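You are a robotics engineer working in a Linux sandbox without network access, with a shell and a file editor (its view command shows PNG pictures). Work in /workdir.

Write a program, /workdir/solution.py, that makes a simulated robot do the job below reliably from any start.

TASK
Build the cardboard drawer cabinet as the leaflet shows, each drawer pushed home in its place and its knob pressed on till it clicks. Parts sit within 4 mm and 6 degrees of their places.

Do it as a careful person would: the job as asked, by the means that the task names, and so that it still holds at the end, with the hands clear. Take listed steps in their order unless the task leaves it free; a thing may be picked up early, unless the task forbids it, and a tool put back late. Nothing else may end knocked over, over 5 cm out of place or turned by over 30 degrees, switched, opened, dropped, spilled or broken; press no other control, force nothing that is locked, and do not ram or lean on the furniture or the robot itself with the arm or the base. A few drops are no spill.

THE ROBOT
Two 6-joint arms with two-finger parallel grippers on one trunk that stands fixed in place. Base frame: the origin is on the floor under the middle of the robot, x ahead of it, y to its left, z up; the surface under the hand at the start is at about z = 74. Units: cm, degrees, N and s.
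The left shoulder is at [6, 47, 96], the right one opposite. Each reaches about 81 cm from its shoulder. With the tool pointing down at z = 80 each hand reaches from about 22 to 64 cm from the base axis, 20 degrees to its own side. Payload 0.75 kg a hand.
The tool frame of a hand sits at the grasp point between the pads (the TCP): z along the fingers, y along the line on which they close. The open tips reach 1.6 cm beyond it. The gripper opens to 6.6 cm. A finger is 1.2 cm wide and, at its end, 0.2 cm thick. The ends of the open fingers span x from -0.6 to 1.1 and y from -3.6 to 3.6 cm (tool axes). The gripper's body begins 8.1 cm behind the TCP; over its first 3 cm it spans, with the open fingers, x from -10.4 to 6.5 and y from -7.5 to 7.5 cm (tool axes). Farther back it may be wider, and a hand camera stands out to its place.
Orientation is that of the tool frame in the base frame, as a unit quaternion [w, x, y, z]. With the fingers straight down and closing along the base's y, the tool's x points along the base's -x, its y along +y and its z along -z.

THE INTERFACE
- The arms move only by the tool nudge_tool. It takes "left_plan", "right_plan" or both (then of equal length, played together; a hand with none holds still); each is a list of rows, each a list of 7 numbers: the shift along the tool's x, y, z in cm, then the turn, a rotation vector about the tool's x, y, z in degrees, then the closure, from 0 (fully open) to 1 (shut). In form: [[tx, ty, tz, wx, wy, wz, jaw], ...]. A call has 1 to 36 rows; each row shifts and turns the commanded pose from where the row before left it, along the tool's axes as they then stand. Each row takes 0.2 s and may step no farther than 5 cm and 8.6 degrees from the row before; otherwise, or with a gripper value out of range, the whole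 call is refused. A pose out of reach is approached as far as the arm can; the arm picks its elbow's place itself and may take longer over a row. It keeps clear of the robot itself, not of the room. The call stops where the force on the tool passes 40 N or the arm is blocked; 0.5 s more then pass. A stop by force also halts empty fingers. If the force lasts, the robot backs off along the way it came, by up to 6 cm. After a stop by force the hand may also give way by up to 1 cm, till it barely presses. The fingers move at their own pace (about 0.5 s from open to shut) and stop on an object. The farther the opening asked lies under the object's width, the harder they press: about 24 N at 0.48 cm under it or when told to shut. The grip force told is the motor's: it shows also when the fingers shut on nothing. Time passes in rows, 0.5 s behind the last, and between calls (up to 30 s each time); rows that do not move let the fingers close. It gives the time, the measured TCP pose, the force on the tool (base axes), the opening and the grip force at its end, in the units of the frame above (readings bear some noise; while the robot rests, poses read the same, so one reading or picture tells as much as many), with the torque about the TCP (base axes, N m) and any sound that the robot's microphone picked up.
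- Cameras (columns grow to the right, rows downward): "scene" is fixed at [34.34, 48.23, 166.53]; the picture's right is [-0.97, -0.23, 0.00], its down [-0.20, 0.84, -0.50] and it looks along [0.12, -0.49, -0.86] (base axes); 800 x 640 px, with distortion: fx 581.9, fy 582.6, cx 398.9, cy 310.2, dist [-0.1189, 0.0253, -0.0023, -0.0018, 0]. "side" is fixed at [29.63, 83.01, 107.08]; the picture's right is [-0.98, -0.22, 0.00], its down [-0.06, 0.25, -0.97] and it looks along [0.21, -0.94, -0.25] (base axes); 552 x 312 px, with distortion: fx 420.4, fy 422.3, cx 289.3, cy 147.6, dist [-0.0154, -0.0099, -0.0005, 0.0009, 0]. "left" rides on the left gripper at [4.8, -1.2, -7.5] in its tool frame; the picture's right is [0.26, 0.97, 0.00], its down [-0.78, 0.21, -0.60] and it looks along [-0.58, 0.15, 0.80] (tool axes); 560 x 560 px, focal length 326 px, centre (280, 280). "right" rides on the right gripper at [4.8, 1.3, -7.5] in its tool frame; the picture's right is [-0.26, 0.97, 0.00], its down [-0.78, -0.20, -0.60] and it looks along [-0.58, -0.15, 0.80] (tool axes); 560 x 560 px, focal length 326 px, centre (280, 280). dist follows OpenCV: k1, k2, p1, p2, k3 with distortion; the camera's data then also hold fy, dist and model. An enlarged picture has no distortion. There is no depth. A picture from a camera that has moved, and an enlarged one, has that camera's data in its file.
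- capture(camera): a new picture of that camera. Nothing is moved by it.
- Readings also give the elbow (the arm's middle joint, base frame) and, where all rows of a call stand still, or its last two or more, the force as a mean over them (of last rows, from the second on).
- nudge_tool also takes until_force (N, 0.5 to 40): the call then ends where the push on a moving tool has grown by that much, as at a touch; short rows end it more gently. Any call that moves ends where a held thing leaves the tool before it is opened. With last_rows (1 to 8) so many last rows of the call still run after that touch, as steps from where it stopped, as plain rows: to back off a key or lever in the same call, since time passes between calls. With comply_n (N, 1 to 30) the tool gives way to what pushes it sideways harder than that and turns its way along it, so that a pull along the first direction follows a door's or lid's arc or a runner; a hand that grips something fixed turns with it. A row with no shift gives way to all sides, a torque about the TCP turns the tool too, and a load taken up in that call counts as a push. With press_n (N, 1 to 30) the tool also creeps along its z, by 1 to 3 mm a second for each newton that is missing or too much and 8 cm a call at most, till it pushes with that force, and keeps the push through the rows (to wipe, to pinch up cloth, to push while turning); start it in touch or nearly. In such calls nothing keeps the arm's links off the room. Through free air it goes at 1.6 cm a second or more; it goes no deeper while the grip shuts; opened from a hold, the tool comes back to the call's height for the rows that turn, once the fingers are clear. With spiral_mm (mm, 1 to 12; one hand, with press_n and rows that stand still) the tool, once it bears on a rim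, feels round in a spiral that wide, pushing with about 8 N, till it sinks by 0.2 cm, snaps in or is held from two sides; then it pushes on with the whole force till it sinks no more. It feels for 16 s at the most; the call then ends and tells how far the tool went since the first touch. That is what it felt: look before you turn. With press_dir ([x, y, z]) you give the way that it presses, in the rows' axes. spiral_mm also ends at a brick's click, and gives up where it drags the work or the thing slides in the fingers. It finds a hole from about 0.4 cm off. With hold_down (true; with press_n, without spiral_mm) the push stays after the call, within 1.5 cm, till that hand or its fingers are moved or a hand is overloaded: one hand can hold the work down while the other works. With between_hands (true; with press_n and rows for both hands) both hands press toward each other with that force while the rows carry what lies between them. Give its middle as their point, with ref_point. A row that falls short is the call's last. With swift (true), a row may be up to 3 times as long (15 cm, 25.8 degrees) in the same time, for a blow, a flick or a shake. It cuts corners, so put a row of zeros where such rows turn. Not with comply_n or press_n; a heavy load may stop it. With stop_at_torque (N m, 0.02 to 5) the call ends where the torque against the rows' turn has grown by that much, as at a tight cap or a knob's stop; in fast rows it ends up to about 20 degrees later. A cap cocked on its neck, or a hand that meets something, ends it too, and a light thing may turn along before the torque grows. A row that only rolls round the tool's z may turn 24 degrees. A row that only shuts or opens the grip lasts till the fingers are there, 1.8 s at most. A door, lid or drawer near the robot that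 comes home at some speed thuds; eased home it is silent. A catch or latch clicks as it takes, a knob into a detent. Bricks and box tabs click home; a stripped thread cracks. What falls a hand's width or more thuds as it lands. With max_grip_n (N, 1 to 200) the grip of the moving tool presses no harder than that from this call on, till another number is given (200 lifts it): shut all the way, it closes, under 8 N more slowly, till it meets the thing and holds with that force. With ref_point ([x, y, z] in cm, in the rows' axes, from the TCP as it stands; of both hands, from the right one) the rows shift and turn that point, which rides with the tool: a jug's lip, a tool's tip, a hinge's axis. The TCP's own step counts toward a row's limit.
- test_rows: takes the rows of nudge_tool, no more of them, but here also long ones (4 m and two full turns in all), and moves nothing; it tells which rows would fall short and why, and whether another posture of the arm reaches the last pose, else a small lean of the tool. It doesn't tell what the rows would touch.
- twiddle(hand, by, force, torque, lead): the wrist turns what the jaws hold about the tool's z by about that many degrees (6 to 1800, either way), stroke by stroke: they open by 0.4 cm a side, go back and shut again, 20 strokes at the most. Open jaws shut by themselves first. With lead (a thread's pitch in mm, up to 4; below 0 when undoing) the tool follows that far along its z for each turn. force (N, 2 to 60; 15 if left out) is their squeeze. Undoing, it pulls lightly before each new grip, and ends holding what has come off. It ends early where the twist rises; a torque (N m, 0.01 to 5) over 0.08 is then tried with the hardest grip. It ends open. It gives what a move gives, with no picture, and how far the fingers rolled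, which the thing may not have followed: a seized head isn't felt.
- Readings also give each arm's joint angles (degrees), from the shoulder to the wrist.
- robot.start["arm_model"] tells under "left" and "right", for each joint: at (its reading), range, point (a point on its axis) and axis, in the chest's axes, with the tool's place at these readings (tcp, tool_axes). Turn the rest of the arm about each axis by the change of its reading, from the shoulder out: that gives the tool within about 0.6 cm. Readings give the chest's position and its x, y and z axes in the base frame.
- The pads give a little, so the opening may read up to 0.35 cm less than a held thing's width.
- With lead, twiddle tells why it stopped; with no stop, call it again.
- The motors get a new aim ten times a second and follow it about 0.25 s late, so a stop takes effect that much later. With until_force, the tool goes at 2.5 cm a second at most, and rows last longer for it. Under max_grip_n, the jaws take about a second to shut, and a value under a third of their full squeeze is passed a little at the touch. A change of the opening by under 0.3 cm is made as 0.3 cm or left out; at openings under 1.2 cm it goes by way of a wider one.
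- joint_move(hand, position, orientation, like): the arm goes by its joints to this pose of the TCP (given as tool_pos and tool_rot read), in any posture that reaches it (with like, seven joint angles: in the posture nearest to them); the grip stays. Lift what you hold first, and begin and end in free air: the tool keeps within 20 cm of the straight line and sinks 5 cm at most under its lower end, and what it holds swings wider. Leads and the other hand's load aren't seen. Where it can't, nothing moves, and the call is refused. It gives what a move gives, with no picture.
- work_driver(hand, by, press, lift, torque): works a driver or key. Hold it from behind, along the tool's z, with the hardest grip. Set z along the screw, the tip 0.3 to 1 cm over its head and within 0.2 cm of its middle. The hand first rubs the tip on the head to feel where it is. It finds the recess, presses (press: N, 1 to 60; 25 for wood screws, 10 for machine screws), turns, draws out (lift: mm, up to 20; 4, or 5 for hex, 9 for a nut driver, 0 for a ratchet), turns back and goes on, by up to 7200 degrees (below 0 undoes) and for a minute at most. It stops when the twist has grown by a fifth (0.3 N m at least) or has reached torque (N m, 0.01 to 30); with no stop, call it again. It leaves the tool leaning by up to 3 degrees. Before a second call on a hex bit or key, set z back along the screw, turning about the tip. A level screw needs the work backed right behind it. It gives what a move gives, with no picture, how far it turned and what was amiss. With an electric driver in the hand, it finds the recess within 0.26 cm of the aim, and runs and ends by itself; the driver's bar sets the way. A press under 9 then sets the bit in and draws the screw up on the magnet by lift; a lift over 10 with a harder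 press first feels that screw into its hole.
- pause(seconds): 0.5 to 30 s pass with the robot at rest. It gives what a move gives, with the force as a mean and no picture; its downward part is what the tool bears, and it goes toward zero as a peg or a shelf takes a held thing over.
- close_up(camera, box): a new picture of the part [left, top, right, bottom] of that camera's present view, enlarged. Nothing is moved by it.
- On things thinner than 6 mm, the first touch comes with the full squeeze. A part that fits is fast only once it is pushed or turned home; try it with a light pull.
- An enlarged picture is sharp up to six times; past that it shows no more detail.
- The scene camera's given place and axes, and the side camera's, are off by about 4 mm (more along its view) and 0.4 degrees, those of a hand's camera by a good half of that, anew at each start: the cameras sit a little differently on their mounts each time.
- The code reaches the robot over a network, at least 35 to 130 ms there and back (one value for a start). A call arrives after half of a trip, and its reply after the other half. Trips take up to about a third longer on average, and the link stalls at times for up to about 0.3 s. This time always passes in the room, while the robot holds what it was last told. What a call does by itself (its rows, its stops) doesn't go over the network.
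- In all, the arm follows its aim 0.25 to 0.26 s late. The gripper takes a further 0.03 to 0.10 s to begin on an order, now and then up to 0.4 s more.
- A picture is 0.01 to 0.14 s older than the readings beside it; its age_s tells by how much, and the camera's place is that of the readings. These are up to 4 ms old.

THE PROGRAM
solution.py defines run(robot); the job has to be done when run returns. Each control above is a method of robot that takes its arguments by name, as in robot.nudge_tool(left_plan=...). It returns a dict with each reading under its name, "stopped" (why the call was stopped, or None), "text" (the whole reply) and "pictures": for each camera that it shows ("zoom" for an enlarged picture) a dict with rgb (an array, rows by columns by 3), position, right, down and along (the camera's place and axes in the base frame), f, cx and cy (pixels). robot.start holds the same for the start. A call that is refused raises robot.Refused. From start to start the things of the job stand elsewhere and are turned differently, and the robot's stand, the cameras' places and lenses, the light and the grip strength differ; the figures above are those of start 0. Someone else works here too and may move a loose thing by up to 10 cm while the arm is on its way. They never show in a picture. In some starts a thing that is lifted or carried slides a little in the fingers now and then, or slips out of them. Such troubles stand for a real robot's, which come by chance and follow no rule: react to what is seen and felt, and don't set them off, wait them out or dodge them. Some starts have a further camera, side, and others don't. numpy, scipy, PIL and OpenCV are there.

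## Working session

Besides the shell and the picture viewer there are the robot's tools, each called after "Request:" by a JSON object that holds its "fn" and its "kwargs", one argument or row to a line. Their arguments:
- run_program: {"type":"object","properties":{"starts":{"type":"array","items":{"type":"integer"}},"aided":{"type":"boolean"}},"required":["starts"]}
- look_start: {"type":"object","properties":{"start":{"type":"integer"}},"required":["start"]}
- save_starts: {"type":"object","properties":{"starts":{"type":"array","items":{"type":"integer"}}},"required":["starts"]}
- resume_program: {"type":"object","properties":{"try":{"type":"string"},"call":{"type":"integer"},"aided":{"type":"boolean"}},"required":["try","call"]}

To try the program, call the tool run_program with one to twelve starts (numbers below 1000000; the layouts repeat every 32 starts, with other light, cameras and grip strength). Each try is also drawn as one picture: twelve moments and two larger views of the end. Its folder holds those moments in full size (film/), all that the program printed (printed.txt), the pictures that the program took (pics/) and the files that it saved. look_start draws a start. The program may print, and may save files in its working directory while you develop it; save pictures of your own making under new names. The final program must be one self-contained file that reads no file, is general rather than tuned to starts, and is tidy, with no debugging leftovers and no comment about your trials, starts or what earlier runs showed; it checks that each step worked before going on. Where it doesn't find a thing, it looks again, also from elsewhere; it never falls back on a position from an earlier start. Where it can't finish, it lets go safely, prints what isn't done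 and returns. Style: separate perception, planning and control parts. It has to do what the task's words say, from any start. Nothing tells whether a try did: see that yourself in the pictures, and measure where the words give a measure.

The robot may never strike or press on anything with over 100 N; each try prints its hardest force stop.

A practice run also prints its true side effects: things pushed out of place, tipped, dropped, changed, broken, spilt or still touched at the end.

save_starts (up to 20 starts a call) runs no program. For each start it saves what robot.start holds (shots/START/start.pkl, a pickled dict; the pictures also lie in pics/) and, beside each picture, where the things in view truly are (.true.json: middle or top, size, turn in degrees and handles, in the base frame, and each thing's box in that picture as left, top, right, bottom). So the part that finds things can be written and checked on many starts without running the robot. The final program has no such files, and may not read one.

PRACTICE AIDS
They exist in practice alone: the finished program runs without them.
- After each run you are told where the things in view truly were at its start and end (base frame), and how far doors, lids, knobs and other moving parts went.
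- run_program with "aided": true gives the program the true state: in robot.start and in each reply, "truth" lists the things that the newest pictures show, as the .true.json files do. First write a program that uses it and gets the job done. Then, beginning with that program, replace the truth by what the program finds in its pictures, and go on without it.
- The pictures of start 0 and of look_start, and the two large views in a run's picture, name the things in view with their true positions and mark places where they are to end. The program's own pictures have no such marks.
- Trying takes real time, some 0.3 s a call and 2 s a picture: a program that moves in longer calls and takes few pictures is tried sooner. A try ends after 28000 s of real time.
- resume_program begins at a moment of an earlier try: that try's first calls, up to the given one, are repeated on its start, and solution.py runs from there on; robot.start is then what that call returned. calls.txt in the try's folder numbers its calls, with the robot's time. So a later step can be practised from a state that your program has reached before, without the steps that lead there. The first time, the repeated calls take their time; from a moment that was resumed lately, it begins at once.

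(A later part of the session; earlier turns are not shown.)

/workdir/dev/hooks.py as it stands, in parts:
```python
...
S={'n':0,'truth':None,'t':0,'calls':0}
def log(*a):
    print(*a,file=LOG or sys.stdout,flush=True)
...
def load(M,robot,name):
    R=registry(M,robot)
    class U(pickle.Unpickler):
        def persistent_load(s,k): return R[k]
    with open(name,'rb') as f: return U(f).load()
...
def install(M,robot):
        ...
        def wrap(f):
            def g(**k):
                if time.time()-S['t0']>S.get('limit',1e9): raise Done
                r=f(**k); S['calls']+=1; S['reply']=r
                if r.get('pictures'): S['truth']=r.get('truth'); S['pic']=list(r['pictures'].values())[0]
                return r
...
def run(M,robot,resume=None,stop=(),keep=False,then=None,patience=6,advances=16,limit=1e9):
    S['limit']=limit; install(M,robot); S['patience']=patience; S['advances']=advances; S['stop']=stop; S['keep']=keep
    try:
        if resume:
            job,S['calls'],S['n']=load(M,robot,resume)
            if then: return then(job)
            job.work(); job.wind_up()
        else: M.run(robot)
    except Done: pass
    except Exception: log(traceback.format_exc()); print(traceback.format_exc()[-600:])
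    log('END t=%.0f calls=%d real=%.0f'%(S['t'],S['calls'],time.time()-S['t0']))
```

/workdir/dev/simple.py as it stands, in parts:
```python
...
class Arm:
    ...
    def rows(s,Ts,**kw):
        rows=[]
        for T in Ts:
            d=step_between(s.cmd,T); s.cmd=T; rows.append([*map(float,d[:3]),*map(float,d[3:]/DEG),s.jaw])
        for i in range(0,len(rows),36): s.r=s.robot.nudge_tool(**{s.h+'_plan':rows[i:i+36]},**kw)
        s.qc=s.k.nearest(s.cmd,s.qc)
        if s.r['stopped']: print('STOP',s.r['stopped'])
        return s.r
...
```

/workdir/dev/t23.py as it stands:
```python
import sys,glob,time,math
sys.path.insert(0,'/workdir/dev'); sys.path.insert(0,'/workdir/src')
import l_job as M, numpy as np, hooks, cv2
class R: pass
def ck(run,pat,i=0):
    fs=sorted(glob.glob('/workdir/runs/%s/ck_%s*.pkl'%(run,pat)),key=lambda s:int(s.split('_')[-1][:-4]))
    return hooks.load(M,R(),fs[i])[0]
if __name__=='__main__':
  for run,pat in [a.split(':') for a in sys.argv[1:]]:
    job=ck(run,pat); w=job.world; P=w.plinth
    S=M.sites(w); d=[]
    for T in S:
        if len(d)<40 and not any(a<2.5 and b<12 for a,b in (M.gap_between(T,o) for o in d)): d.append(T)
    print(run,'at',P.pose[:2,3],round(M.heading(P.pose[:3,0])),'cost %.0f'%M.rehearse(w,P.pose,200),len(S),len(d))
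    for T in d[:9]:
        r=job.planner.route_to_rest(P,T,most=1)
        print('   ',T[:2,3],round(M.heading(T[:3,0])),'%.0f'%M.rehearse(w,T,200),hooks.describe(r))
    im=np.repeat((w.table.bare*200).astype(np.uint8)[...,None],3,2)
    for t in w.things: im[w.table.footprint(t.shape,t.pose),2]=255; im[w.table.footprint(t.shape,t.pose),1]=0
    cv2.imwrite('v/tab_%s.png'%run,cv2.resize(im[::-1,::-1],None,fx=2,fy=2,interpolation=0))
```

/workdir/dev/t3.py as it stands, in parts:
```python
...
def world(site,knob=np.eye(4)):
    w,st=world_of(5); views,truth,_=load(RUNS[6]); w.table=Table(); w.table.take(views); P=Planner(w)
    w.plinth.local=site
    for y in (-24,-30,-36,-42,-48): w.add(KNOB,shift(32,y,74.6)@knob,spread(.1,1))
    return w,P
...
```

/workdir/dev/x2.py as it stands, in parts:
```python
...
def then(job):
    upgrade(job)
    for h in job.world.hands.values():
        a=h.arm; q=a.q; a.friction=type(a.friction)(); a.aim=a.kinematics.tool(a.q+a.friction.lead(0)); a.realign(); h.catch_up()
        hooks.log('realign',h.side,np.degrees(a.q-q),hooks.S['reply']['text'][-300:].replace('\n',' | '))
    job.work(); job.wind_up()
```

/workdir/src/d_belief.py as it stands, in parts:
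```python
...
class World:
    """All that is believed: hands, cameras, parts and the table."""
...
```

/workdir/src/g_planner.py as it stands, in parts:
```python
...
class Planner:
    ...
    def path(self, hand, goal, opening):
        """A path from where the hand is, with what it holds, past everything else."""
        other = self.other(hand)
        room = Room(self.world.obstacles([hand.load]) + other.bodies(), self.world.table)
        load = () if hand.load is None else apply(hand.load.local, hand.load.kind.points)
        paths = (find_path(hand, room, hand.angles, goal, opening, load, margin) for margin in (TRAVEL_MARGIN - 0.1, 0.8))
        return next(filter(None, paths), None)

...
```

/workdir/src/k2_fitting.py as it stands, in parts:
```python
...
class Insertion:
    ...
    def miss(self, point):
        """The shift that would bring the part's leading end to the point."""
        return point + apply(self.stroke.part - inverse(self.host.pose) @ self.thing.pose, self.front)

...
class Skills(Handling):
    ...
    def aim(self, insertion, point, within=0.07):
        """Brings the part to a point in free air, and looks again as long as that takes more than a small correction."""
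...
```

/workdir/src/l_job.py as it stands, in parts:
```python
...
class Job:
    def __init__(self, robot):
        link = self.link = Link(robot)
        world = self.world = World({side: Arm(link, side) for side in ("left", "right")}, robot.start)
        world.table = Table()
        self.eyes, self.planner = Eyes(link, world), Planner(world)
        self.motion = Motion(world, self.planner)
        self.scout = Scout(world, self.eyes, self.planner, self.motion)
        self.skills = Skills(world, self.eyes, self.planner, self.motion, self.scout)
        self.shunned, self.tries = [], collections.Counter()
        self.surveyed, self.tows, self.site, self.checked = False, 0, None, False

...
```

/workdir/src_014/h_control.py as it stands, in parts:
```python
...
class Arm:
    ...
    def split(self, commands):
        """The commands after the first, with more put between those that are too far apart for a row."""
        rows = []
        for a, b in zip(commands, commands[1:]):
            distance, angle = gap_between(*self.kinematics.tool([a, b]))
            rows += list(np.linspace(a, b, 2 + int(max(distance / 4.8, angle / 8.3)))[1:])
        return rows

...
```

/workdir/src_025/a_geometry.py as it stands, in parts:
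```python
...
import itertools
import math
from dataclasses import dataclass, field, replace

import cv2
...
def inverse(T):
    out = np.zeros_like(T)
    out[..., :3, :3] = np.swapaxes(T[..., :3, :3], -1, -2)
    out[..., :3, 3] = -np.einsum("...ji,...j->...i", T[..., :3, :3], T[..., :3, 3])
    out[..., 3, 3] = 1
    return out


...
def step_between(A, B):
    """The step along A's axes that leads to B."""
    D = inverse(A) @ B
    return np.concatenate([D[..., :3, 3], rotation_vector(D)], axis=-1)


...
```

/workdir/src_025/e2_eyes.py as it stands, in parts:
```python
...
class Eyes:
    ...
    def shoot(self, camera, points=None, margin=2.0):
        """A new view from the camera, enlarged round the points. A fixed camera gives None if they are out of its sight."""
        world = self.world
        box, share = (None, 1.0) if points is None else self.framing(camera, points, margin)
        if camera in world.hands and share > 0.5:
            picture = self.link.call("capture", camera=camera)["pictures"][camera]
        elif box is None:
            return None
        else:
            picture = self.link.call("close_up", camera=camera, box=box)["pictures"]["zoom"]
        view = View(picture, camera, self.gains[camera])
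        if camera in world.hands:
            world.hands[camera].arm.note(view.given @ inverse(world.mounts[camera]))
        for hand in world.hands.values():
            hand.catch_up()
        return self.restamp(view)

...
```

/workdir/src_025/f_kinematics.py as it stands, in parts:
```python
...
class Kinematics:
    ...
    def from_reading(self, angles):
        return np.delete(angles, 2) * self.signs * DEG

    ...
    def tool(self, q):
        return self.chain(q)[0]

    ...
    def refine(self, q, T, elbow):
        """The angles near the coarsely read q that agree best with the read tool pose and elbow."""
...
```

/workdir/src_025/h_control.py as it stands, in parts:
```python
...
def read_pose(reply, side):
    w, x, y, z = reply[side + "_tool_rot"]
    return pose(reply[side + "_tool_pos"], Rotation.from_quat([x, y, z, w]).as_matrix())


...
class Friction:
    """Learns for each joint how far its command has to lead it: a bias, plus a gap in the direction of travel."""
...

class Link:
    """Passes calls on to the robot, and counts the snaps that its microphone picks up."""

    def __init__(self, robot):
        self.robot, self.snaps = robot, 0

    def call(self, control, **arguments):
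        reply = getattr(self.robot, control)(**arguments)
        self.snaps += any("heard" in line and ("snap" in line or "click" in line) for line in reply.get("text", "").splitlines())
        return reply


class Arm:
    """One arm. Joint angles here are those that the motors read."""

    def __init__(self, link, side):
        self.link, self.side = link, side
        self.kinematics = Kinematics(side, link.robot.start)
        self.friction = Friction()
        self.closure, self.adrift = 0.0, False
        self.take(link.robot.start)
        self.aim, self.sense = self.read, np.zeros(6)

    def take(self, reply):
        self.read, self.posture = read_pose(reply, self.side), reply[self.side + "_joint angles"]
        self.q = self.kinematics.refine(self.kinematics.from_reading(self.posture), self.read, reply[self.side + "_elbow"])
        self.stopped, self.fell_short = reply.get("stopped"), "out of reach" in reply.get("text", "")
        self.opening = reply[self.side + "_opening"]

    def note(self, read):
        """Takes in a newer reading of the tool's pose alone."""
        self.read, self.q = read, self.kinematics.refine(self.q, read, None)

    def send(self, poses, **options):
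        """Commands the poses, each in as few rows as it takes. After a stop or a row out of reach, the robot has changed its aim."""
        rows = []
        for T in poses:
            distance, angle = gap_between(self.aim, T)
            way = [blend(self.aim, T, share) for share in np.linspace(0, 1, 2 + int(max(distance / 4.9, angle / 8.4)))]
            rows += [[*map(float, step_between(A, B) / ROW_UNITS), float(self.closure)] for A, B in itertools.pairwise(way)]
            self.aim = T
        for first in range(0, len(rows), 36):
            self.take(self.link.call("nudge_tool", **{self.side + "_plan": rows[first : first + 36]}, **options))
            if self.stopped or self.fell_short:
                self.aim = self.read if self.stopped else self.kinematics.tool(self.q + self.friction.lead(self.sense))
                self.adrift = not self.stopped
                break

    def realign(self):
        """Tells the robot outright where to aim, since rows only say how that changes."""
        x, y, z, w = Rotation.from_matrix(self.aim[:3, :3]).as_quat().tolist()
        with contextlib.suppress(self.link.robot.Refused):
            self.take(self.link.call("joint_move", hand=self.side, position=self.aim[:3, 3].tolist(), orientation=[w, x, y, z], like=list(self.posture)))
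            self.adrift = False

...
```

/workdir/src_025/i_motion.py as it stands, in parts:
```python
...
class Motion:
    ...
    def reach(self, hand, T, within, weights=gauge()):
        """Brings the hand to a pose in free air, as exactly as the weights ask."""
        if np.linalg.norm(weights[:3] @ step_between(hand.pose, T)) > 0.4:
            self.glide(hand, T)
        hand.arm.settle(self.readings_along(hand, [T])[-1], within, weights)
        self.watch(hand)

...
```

```bash
cd /workdir; ls runs/029_start6/ runs/029_start6/pics | tr '\n' ' '; tail -3 runs/029_start6/calls.txt | cut -c1-300; f=$(ls runs/029_start6/pics/*right.json | tail -1); cat $f; echo; cat start0/pics/000_right.json; sed -n '/^class View/,/def level/p' src/c_edges.py; sed -n '/def refine/,/^$/p' src/f_kinematics.py
```

```text
runs/029_start6/: calls.txt ck_green_knob_1003.pkl film film.png log.txt m moves.txt o pics printed.txt settle.txt solution.py  runs/029_start6/pics: 1059_zoom.json 1059_zoom.png 1061_right.json 1061_right.png 1063_right.json 1063_right.png 1070_zoom.json 1070_zoom.png 1073_zoom.json 1073_zoom.png 1074_right.json 1074_right.png 1075_zoom.json 1075_zoom.png 1076_zoom.json 1076_zoom.png 1087_right.json 1087_right.png 1041 1535.4 s pause
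1042 1537.1 s pause
1043 1541.7 s pause
{"position": [38.11, -8.62, 88.34], "right": [-0.2186, -0.96, -0.175], "down": [-0.9532, 0.2484, -0.1725], "along": [0.2091, 0.1291, -0.9694], "f": 326.3, "cx": 280.0, "cy": 280.0, "age_s": 0.113}
{"position": [39.7, -33.75, 109.9], "right": [0.2543, 0.9671, -0.0096], "down": [0.785, -0.2005, 0.5862], "along": [0.5649, -0.1566, -0.8101], "f": 326.3, "cx": 280.0, "cy": 280.0, "age_s": 0.034}class View:
    """A picture without distortion. Beside the given pose of the camera it keeps the believed one, and the arms' shapes."""

    def __init__(self, picture, camera, earlier_gains):
        self.camera = camera
        u, _, vt = np.linalg.svd(np.column_stack([picture["right"], picture["down"], picture["along"]]))
        self.given = pose(picture["position"], u @ vt)
        self.pose, self.arms = self.given, []
        self.f, self.centre = float(picture["f"]), np.array([picture["cx"], picture["cy"]]) - 0.5
        self.rgb = np.ascontiguousarray(picture["rgb"])
        self.size = np.array(self.rgb.shape[1::-1])
        self.distortion = np.zeros(5) if picture.get("dist") is None else np.array(picture["dist"], float)
        if self.distortion.any():
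            K = np.array([[self.f, 0, self.centre[0]], [0, self.f, self.centre[1]], [0, 0, 1]])
            lens = K.copy()
            lens[1, 1] = picture.get("fy", self.f)
            maps = cv2.initUndistortRectifyMap(lens, self.distortion, None, K, tuple(self.size), cv2.CV_32FC1)
            self.rgb = cv2.remap(self.rgb, *maps, cv2.INTER_CUBIC, borderMode=cv2.BORDER_REPLICATE)
        self.gains, self.levels = white_balance(self.rgb, earlier_gains), []

    def level(self, n):
    def refine(self, q, T, elbow):
        """The angles near the coarsely read q that agree best with the read tool pose and elbow."""
        tool, points, axes = self.chain(q)
        swing = np.cross(axes, points[2] - points).T * [1, 1, 0, 0, 0, 0]
        weights = np.array([1, 1, 1, 30, 30, 30, 0, 0, 0] if elbow is None else [1, 1, 1, 8, 8, 8, 0.2, 0.2, 0.2])
        J = np.vstack([self.jacobian(q), swing]) * weights[:, None]
        miss = np.concatenate([step_between(tool, T), np.zeros(3) if elbow is None else elbow - points[2]]) * weights
        return q + np.linalg.solve(J.T @ J + (1 if elbow is None else 16) * np.eye(6), J.T @ miss)
```

```bash
cd /workdir; cat > dev/t26.py <<'EOF'
import sys; sys.path.insert(0,'/workdir/dev')
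from t23 import *
import re,os
run=sys.argv[1]; moves=[]
for l in open('runs/%s/moves.txt'%run):
    moves.append((int(l.split()[0]),l.split()[1],np.array(re.search(r'at \[(.*?)\]',l).group(1).split(),float)))
seen=set()
for f in sorted(glob.glob('runs/%s/m/*.pkl'%run),key=lambda f:int(f.split('_')[-1][:-4]))[::int(sys.argv[2])]:
    eyes,views,thing,_=hooks.load(M,R(),f); w=eyes.world
    for v in views:
        if v.camera in w.hands and v.n not in seen:
            seen.add(v.n); last=[m for m in moves if m[0]<=v.call and m[1]==v.camera]
            if not last: continue
            T=v.given@M.inverse(w.mounts[v.camera]); h=w.hands[v.camera]
            print(v.n,v.camera,'open %.1f'%h.arm.opening,'load',h.load and h.load.kind.name,'tool-axes diff',((T[:3,3]-last[-1][2])@T[:3,:3]).round(2),'fk',M.step_between(T,h.arm.kinematics.tool(h.arm.q))[:3].round(2))
EOF
python dev/t26.py 029_start6 1; python dev/t26.py 025_start10 60 | head -40
```

```text
491 right open 3.1 load None tool-axes diff [-0.12  0.    0.03] fk [ 0. -0. -0.]
492 right open 3.1 load None tool-axes diff [-0.1  -0.03  0.03] fk [ 0. -0. -0.]
493 right open 1.6 load knob tool-axes diff [-0.13  0.1   0.07] fk [ 0.  0. -0.]
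494 left open 6.6 load None tool-axes diff [-0.1  -0.18 -0.06] fk [ 0.  0. -0.]
495 right open 1.6 load knob tool-axes diff [ 0.   -0.29  0.  ] fk [ 0.  0. -0.]
29 left open 0.5 load back tool-axes diff [ 0.03 -0.03  0.05] fk [ 0.  0. -0.]
87 right open 6.5 load None tool-axes diff [-0.04  0.23  0.16] fk [ 0. -0. -0.]
88 left open 0.5 load wall tool-axes diff [-0.04 -0.2  -0.08] fk [0. 0. 0.]
144 left open 2.4 load None tool-axes diff [-0.08  0.02 -0.04] fk [-0. -0. -0.]
184 right open 6.5 load None tool-axes diff [-0.2   0.04  0.09] fk [ 0.  0. -0.]
185 left open 0.5 load wall tool-axes diff [-0.11 -0.14  0.05] fk [ 0.  0. -0.]
235 left open 1.3 load roof tool-axes diff [-0.02 -0.17 -0.03] fk [0. 0. 0.]
276 left open 6.6 load None tool-axes diff [0.23 0.05 0.17] fk [-0.  0. -0.]
277 right open 0.3 load blue drawer tool-axes diff [-0.16  0.04 -0.07] fk [ 0. -0.  0.]
309 left open 6.6 load None tool-axes diff [-0.11 -0.14 -0.01] fk [ 0.  0. -0.]
310 right open 0.3 load green drawer tool-axes diff [-0.09  0.03  0.03] fk [-0. -0. -0.]
341 left open 6.6 load None tool-axes diff [-0.09 -0.18  0.01] fk [-0. -0. -0.]
342 right open 2.8 load None tool-axes diff [-0.05  0.01 -0.  ] fk [ 0. -0. -0.]
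367 left open 6.6 load None tool-axes diff [-0.03 -0.19  0.12] fk [ 0. -0. -0.]
368 right open 2.8 load None tool-axes diff [-0.07 -0.03  0.04] fk [ 0. -0. -0.]
398 left open 6.6 load None tool-axes diff [-0.04 -0.13  0.14] fk [ 0. -0. -0.]
399 right open 1.9 load None tool-axes diff [-0.14  0.09  0.02] fk [-0. -0. -0.]
429 left open 6.6 load None tool-axes diff [ 0.01 -0.2   0.13] fk [0. 0. 0.]
430 right open 0.3 load yellow drawer tool-axes diff [-0.15  0.02 -0.04] fk [ 0. -0.  0.]
459 right open 6.6 load None tool-axes diff [0.02 0.05 0.19] fk [ 0. -0. -0.]
460 left open 2.8 load None tool-axes diff [-0.22 -0.09 -0.01] fk [ 0.  0. -0.]
496 right open 6.6 load None tool-axes diff [-0.27 -0.04 -0.01] fk [ 0.  0. -0.]
497 left open 2.8 load None tool-axes diff [-0.08 -0.1  -0.06] fk [0. 0. 0.]
523 left open 6.6 load None tool-axes diff [-0.14 -0.22  0.07] fk [ 0. -0. -0.]
524 right open 1.6 load knob tool-axes diff [-0.15  0.07 -0.06] fk [ 0. -0. -0.]
547 left open 6.6 load None tool-axes diff [-0.13 -0.23 -0.03] fk [ 0.  0. -0.]
548 right open 1.6 load knob tool-axes diff [-0.06 -0.01 -0.  ] fk [ 0.  0. -0.]
573 left open 6.6 load None tool-axes diff [ 0.12 -0.18  0.16] fk [-0.  0. -0.]
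574 right open 1.6 load knob tool-axes diff [ 0.   -0.15  0.02] fk [ 0.  0. -0.]
605 left open 6.6 load None tool-axes diff [-0.02 -0.16 -0.07] fk [ 0.  0. -0.]
606 right open 1.6 load knob tool-axes diff [ 0.02 -0.12  0.07] fk [ 0.  0. -0.]
634 left open 6.6 load None tool-axes diff [ 0.09 -0.41 -0.41] fk [-0. -0.  0.]
635 right open 1.6 load knob tool-axes diff [-0.2  -0.11 -0.02] fk [ 0. -0.  0.]
657 left open 0.0 load None tool-axes diff [-0.04 -0.11 -0.03] fk [ 0.  0. -0.]
687 right open 3.2 load None tool-axes diff [-0.17  0.02  0.04] fk [ 0. -0. -0.]
712 left open 6.6 load None tool-axes diff [-0.02 -0.23 -0.25] fk [ 0.  0. -0.]
713 right open 2.8 load None tool-axes diff [ 0.01 -0.02 -0.02] fk [ 0.  0. -0.]
```

```bash
cd /workdir; cat > dev/t26.py <<'EOF'
import sys; sys.path.insert(0,'/workdir/dev')
from t23 import *
import re,os
run=sys.argv[1]; moves=[]
for l in open('runs/%s/moves.txt'%run):
    moves.append((int(l.split()[0]),l.split()[1],np.array(re.search(r'at \[(.*?)\]',l).group(1).split(),float)))
seen=set(); D={'left':[],'right':[]}; done=set()
for f in sorted(glob.glob('runs/%s/m/*.pkl'%run),key=lambda f:int(f.split('_')[-1][:-4])):
    key=os.path.basename(f)[:3]
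    if key in done: continue
    done.add(key)
    eyes,views,thing,_=hooks.load(M,R(),f); w=eyes.world
    for v in views:
        if v.camera in w.hands and v.n not in seen:
            seen.add(v.n); last=[m for m in moves if m[0]<=v.call and m[1]==v.camera]
            if not last or v.call-last[-1][0]>2: continue
            T=v.given@M.inverse(w.mounts[v.camera]); D[v.camera].append((T,T[:3,3]-last[-1][2]))
for side,d in D.items():
    y=np.concatenate([x for _,x in d]); print(run,side,len(d),'rms %.3f'%y.std())
    for name,A in (('tool',[T[:3,:3] for T,_ in d]),('world',[np.eye(3) for T,_ in d]),('both',[np.hstack([np.eye(3),T[:3,:3]]) for T,_ in d])):
        A=np.vstack(A); s=np.linalg.lstsq(A,y,rcond=None)[0]; print('  ',name,s.round(2),'rms %.3f'%(y-A@s).std())
    print('   start R',w.lenses[side].given[:3,:3].round(1).tolist(),'mount',w.mounts[side][:3,3])
EOF
python dev/t26.py 025_start10 & python dev/t26.py 025_start6; wait
```

```text
025_start10 left 119 rms 0.103
   tool [-0.07 -0.11 -0.03] rms 0.069
   world [-0.04 -0.    0.09] rms 0.088
   both [-0.1   0.08  0.14 -0.09 -0.1   0.13] rms 0.033
   start R [[-0.3, 0.8, 0.6], [1.0, 0.2, 0.2], [0.0, 0.6, -0.8]] mount [ 4.86 -1.17 -7.63]
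025_start10 right 207 rms 0.073
   tool [-0.09 -0.01  0.  ] rms 0.059
   world [0.01 0.04 0.07] rms 0.070
   both [-0.07  0.05  0.12 -0.09 -0.02  0.11] rms 0.033
   start R [[0.3, 0.8, 0.6], [1.0, -0.2, -0.2], [-0.0, 0.6, -0.8]] mount [ 4.86  1.27 -7.6 ]
025_start6 left 104 rms 0.088
   tool [-0.07 -0.09 -0.02] rms 0.065
   world [0.04 0.04 0.06] rms 0.087
   both [-0.05  0.13  0.14 -0.06 -0.14  0.14] rms 0.034
   start R [[-0.3, 0.8, 0.6], [1.0, 0.2, 0.2], [0.0, 0.6, -0.8]] mount [ 4.82 -1.14 -7.64]
025_start6 right 240 rms 0.082
   tool [-0.02 -0.11  0.03] rms 0.054
   world [0.03 0.12 0.02] rms 0.070
   both [-0.04  0.09  0.11 -0.04 -0.09  0.12] rms 0.034
   start R [[0.3, 0.8, 0.6], [1.0, -0.2, -0.2], [-0.0, 0.6, -0.8]] mount [ 4.81  1.34 -7.62]
```

```bash
cd /workdir; cat > /tmp/e3.py <<'EOF'
import sys; sys.path.insert(0,'dev'); from ed import *
cut('h_control.py','class Link:','    def send(self, poses','''class Link:
    """Passes calls on to the robot, keeps the arms' readings up to date, and counts the snaps that the microphone picks up."""

    def __init__(self, robot):
        self.robot, self.snaps, self.read_at = robot, 0, time.process_time()
        self.arms = {side: Arm(self, side) for side in ("left", "right")}

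    def call(self, control, **arguments):
        reply = getattr(self.robot, control)(**arguments)
        self.snaps += any("heard" in line and ("snap" in line or "click" in line) for line in reply.get("text", "").splitlines())
        if "left_tool_pos" in reply:
            self.read_at = time.process_time()
            for arm in self.arms.values():
                arm.take(reply)
        return reply

    def refresh(self):
        """Takes new readings if the last are some seconds old, for the arms creep at rest."""
        if abs(time.process_time() - self.read_at) > 1.5:
            self.call("pause", seconds=0.5)


class Arm:
    """One arm. Joint angles here are those that the motors read."""

    def __init__(self, link, side):
        self.link, self.side = link, side
        self.kinematics = Kinematics(side, link.robot.start)
        self.friction = Friction()
        self.closure, self.stopped, self.fell_short, self.adrift = 0.0, None, False, False
        self.take(link.robot.start)
        self.aim, self.sense = self.read, np.zeros(6)

    def take(self, reply):
        self.read, self.posture = read_pose(reply, self.side), reply[self.side + "_joint angles"]
        self.q = self.kinematics.refine(self.kinematics.from_reading(self.posture), self.read, reply[self.side + "_elbow"])
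        self.opening = reply[self.side + "_opening"]

    def order(self, control, **arguments):
        reply = self.link.call(control, **arguments)
        self.stopped, self.fell_short = reply.get("stopped"), "out of reach" in reply.get("text", "")

''')
sub('h_control.py','self.take(self.link.call("nudge_tool", **{self.side + "_plan": rows[first : first + 36]}, **options))','self.order("nudge_tool", **{self.side + "_plan": rows[first : first + 36]}, **options)')
sub('h_control.py','self.take(self.link.call("joint_move", hand=self.side, position=self.aim[:3, 3].tolist(), orientation=[w, x, y, z], like=list(self.posture)))','self.order("joint_move", hand=self.side, position=self.aim[:3, 3].tolist(), orientation=[w, x, y, z], like=list(self.posture))')
sub('l_job.py','World({side: Arm(link, side) for side in ("left", "right")}, robot.start)','World(link.arms, robot.start)')
sub('e2_eyes.py','''        if camera in world.hands:
            world.hands[camera].arm.note(view.given @ inverse(world.mounts[camera]))
''','')
sub('e2_eyes.py','''        world = self.world
        box, share =''','''        world = self.world
        if camera in world.hands:
            self.link.refresh()
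        box, share =''')
sub('f_kinematics.py','weights = np.array([1, 1, 1, 30, 30, 30, 0, 0, 0] if elbow is None else [1, 1, 1, 8, 8, 8, 0.2, 0.2, 0.2])','weights = np.array([1, 1, 1, 8, 8, 8, 0.2, 0.2, 0.2])')
sub('f_kinematics.py','np.zeros(3) if elbow is None else elbow - points[2]','elbow - points[2]')
sub('f_kinematics.py','(1 if elbow is None else 16)','16')
sub('a_geometry.py','import math\n','import math\nimport time\n')
sub('i_motion.py','''as exactly as the weights ask."""
''','''as exactly as the weights ask."""
        hand.arm.link.refresh()
''')
sub('/workdir/dev/hooks.py',"            if then: return then(job)","            if not hasattr(job.link,'arms'): job.link.arms={s:h.arm for s,h in job.world.hands.items()}\n            job.link.read_at=-10\n            if then: return then(job)")
sub('/workdir/dev/hooks.py',"S['calls']+=1; S['reply']=r","S['calls']+=1; S['reply']=r; S['t']=r.get('time_s',S['t'])")
EOF
python /tmp/e3.py; head -20 src/a_geometry.py; cat > solution.py <<'EOF'
import sys
sys.path[:0]=['/workdir/src','/workdir/dev']
import hooks, l_job as M, numpy as np
def run(robot):
    offer=M.Skills.offer
    def offer2(self,ins,spot):
        glide=self.motion.glide
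        def g(hand,*p,**k):
            glide(hand,*p,**k); hooks.log('      at',-ins.miss(np.zeros(3)))
        self.motion.glide=g
        try: return offer(self,ins,spot)
        finally: del self.motion.glide
    M.Skills.offer=offer2
    hooks.run(M,robot,resume='/workdir/runs/025_start6/ck_green_knob_1003.pkl',advances=40,limit=900)
EOF
```

```text
import collections
import contextlib
import functools
import heapq
import itertools
import math
import time
from dataclasses import dataclass, field, replace

import cv2
import numpy as np
from scipy import ndimage
from scipy.sparse import csgraph
from scipy.spatial import cKDTree
from scipy.spatial.transform import Rotation

# =============================================================================
# Geometry: poses are 4 x 4 matrices, lengths are in cm
# =============================================================================
```

Request:
{"fn": "resume_program", "kwargs": {
  "try": "025_start6",
  "call": 1003,
  "aided": true
}}

```text
start 6: the program ran to its end; ended at 1799 s after 226 calls; force stops 0; side effects: cab top is still touched; cab knob4 is still touched; picture: runs/030_start6/film.png
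truly, at the start (base frame, cm): cabinet plinth middle [59.8, -3.3, 75.7], turned -93.0 degrees; cabinet wall middle [53.2, 35.8, 77.4], turned -89.0 degrees; cabinet wall middle [53.3, 31.9, 77.4], turned -89.0 degrees; cabinet wall middle [53.4, 28.0, 77.4], turned -89.0 degrees; cabinet wall middle [53.4, 24.1, 77.4], turned -89.0 degrees; cabinet wall middle [53.5, 20.2, 77.4], turned -89.0 degrees; cabinet wall middle [53.6, 16.3, 77.4], turned -89.0 degrees; cabinet wall middle [53.7, 12.4, 77.4], turned -89.0 degrees; cabinet back middle [63.4, 24.3, 80.5], turned -89.0 degrees; cabinet deck middle [61.8, -41.3, 75.8], turned 87.0 degrees; cabinet roof middle [40.3, 23.9, 76.3], turned -89.0 degrees; wide blue drawer middle [48.9, -42.5, 79.1], turned -89.0 degrees; wide green drawer middle [48.6, -30.5, 79.1], turned -89.0 degrees; narrow red drawer middle [40.8, -36.6, 79.1], turned -89.0 degrees; narrow yellow drawer middle [40.9, -45.8, 79.1], turned -89.0 degrees; narrow white drawer middle [40.6, -27.4, 79.1], turned -89.0 degrees
truly, at the end (base frame, cm): cabinet plinth middle [48.5, -4.0, 75.7], turned -92.0 degrees; cabinet wall middle [48.0, -13.4, 85.0], turned -92.0 degrees; cabinet wall middle [48.2, -7.0, 85.0], turned -92.0 degrees; cabinet wall middle [48.5, -0.6, 85.0], turned -92.0 degrees; cabinet wall middle [48.7, 5.8, 85.0], turned -92.0 degrees; cabinet wall middle [47.7, -13.5, 78.8], turned 88.0 degrees; cabinet wall middle [48.1, -3.9, 78.8], turned -92.0 degrees; cabinet wall middle [48.5, 5.7, 78.8], turned -92.0 degrees; cabinet back middle [53.2, -4.1, 81.9], turned -92.0 degrees; cabinet deck middle [48.1, -3.8, 82.1], turned -92.0 degrees; cabinet roof middle [49.0, -3.8, 88.8], turned -92.0 degrees; wide blue drawer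 middle [47.6, 1.0, 78.6], turned -92.0 degrees; wide green drawer middle [47.2, -8.6, 78.6], turned -93.0 degrees; narrow red drawer middle [48.0, 2.7, 84.8], turned -93.0 degrees; narrow yellow drawer middle [47.7, -3.7, 84.8], turned -93.0 degrees; narrow white drawer middle [47.5, -10.3, 85.2], turned -92.0 degrees
```

```bash
cd /workdir; grep -v "^   #\|TRUTH\|BELIEF\|surprise\|route\|watcher\|close_on\|shut\| pick \|advance from\|bear" runs/030_start6/log.txt | cut -c1-110 | sed 's/^ *//' | awk '/^at|^settle/{printf "%s; ",$0; next}{print}' | sed 's/  */ /g' | head -70
```

```text
== green knob t=0 call=1003 real=0
settle 0.31 -> 0.18 in 1; settle 0.23 -> 0.11 in 3; fit knob green knob t=1486 call=1015 real=35
settle 0.35 -> 0.04 in 4; settle 0.06 -> 0.12 in 5; at [ 0.18 -1.2 -0.05]; at [ 0.07 -1.12 0. ]; at [-0.05 -0.95 0.02]; at [-0.02 -0.85 -0.08]; settle 0.08 -> 0.06 in 1; at [-0.07 -0.73 0.07]; at [ 0.03 -0.65 -0.01]; at [ 0.1 -0.57 -0.03]; at [ 0.09 -0.46 -0.04]; advanced to [ 0.04 -0.48 -0.07 0. ] turn [-0.2 0.2 -0.3] short 0.49 asked [ 0.1 -0.36 -0.03]
t=1542 right heard: snap
inspect knob green knob t=1550 call=1061 real=206
built at [0. 0. 0.]
== red knob t=1550 call=1064 real=212
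settle 0.16 -> 0.11 in 1; settle 0.15 -> 0.14 in 1; fit knob red knob t=1567 call=1074 real=243
settle 0.14 -> 0.02 in 1; at [-0.04 -1.23 0.05]; at [-0.13 -0.94 0.03]; at [-0.06 -0.92 0.02]; at [-0. -0.91 -0.1 ]; settle 0.10 -> 0.06 in 3; at [ 0.07 -0.74 0.07]; at [-0.08 -0.69 0.14]; at [-0.03 -0.61 0.06]; at [-0.09 -0.33 0.04]; advanced to [ 0.07 -0.45 0.1 0. ] turn [ 1.7 -0.3 -0.8] short 0.47 asked [-0.03 -0.36 0.06]
t=1622 right heard: snap
inspect knob red knob t=1630 call=1115 real=438
built at [0. 0. 0.]
== yellow knob t=1630 call=1118 real=444
settle 0.09 -> 0.09 in 0; settle 0.14 -> 0.16 in 1; fit knob yellow knob t=1649 call=1127 real=474
settle 0.21 -> 0.05 in 3; settle 0.07 -> 0.19 in 6; at [ 0.01 -1.24 -0.15]; at [ 0.03 -1.04 0.05]; at [-0.1 -0.99 -0.01]; at [ 0.04 -0.75 -0.07]; settle 0.09 -> 0.05 in 2; at [ 0.05 -0.67 -0.03]; at [ 0.05 -0.66 -0.03]; at [ 0.05 -0.57 -0.04]; at [ 0.03 -0.37 -0.06]; advanced to [ 0.02 -0.33 -0.05 0. ] turn [ 0.1 -0.2 -0.3] short 0.33 asked [ 0.05 -0.36 -0.04]
t=1712 right heard: snap
inspect knob yellow knob t=1720 call=1176 real=682
built at [0. 0. 0.]
== white knob t=1720 call=1179 real=688
settle 0.18 -> 0.21 in 2; settle 0.28 -> 0.19 in 3; fit knob white knob t=1744 call=1192 real=727
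settle 0.08 -> 0.06 in 2; at [-0.03 -1.22 -0.01]; at [ 0.06 -1.02 -0.05]; at [-0.06 -0.87 -0.02]; at [-0.05 -0.89 -0.18]; settle 0.19 -> 0.02 in 1; at [ 0.01 -0.73 0.19]; at [-0.01 -0.65 0.06]; at [-0.03 -0.54 0.08]; at [-0.01 -0.36 0.11]; advanced to [-0.02 -0.43 0.04 0. ] turn [-0.2 -0.3 -0.4] short 0.43 asked [-0.03 -0.36 0.08]
t=1778 left left hand out of reach, approached as far as the arm can: row 6 (row 6: the arm can't take th
t=1796 right heard: snap
END t=1799 calls=1229 real=902
```

```bash
cd /workdir; ls; wc -l src/*.py; cat solution.py; head -30 src/a_geometry.py; grep -n "import" src/*.py
```

```text
dev
mont.py
pics
rect_leaf.py
runs
shots
solution.py
src
src_014
src_024
src_025
start0
v
   236 src/a_geometry.py
   260 src/b_parts.py
   279 src/c_edges.py
   290 src/d_belief.py
   261 src/e1_search.py
   199 src/e2_eyes.py
   113 src/e_search.py
    94 src/f_kinematics.py
    94 src/g2_site.py
   457 src/g_planner.py
   184 src/h_control.py
   118 src/i_motion.py
   146 src/j_scout.py
   349 src/k2_fitting.py
   138 src/k_skills.py
   144 src/l_job.py
  3362 total
import sys
sys.path[:0]=['/workdir/src','/workdir/dev']
import hooks, l_job as M, numpy as np
def run(robot):
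    offer=M.Skills.offer
    def offer2(self,ins,spot):
        glide=self.motion.glide
        def g(hand,*p,**k):
            glide(hand,*p,**k); hooks.log('      at',-ins.miss(np.zeros(3)))
        self.motion.glide=g
        try: return offer(self,ins,spot)
        finally: del self.motion.glide
    M.Skills.offer=offer2
    hooks.run(M,robot,resume='/workdir/runs/025_start6/ck_green_knob_1003.pkl',advances=40,limit=900)
import collections
import contextlib
import functools
import heapq
import itertools
import math
import time
from dataclasses import dataclass, field, replace

import cv2
import numpy as np
from scipy import ndimage
from scipy.sparse import csgraph
from scipy.spatial import cKDTree
from scipy.spatial.transform import Rotation

# =============================================================================
# Geometry: poses are 4 x 4 matrices, lengths are in cm
# =============================================================================

X, Y, Z = np.eye(3)
DEG = math.pi / 180


def unit(v):
    v = np.asarray(v, float)
    return v / np.maximum(np.linalg.norm(v, axis=-1, keepdims=True), 1e-12)


def pose(position=(0, 0, 0), rotation=None):
src/a_geometry.py:1:import collections
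src/a_geometry.py:2:import contextlib
src/a_geometry.py:3:import functools
src/a_geometry.py:4:import heapq
src/a_geometry.py:5:import itertools
src/a_geometry.py:6:import math
src/a_geometry.py:7:import time
src/a_geometry.py:8:from dataclasses import dataclass, field, replace
src/a_geometry.py:10:import cv2
src/a_geometry.py:11:import numpy as np
src/a_geometry.py:12:from scipy import ndimage
src/a_geometry.py:13:from scipy.sparse import csgraph
src/a_geometry.py:14:from scipy.spatial import cKDTree
src/a_geometry.py:15:from scipy.spatial.transform import Rotation
src/b_parts.py:1:from a_geometry import *  # dev
src/c_edges.py:1:from f_kinematics import *  # dev
src/d_belief.py:1:from c_edges import *  # dev
src/e1_search.py:1:from e_search import *  # dev
src/e2_eyes.py:1:from e1_search import *  # dev
src/e_search.py:1:from d_belief import *  # dev
src/f_kinematics.py:1:from b_parts import *  # dev
src/g2_site.py:1:from g_planner import *  # dev
src/g_planner.py:1:from e2_eyes import *  # dev
src/h_control.py:1:from g2_site import *  # dev
src/i_motion.py:1:from h_control import *  # dev
src/j_scout.py:1:from i_motion import *  # dev
src/k2_fitting.py:1:from k_skills import *  # dev
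src/k_skills.py:1:from j_scout import *  # dev
src/l_job.py:1:from k2_fitting import *  # dev
```

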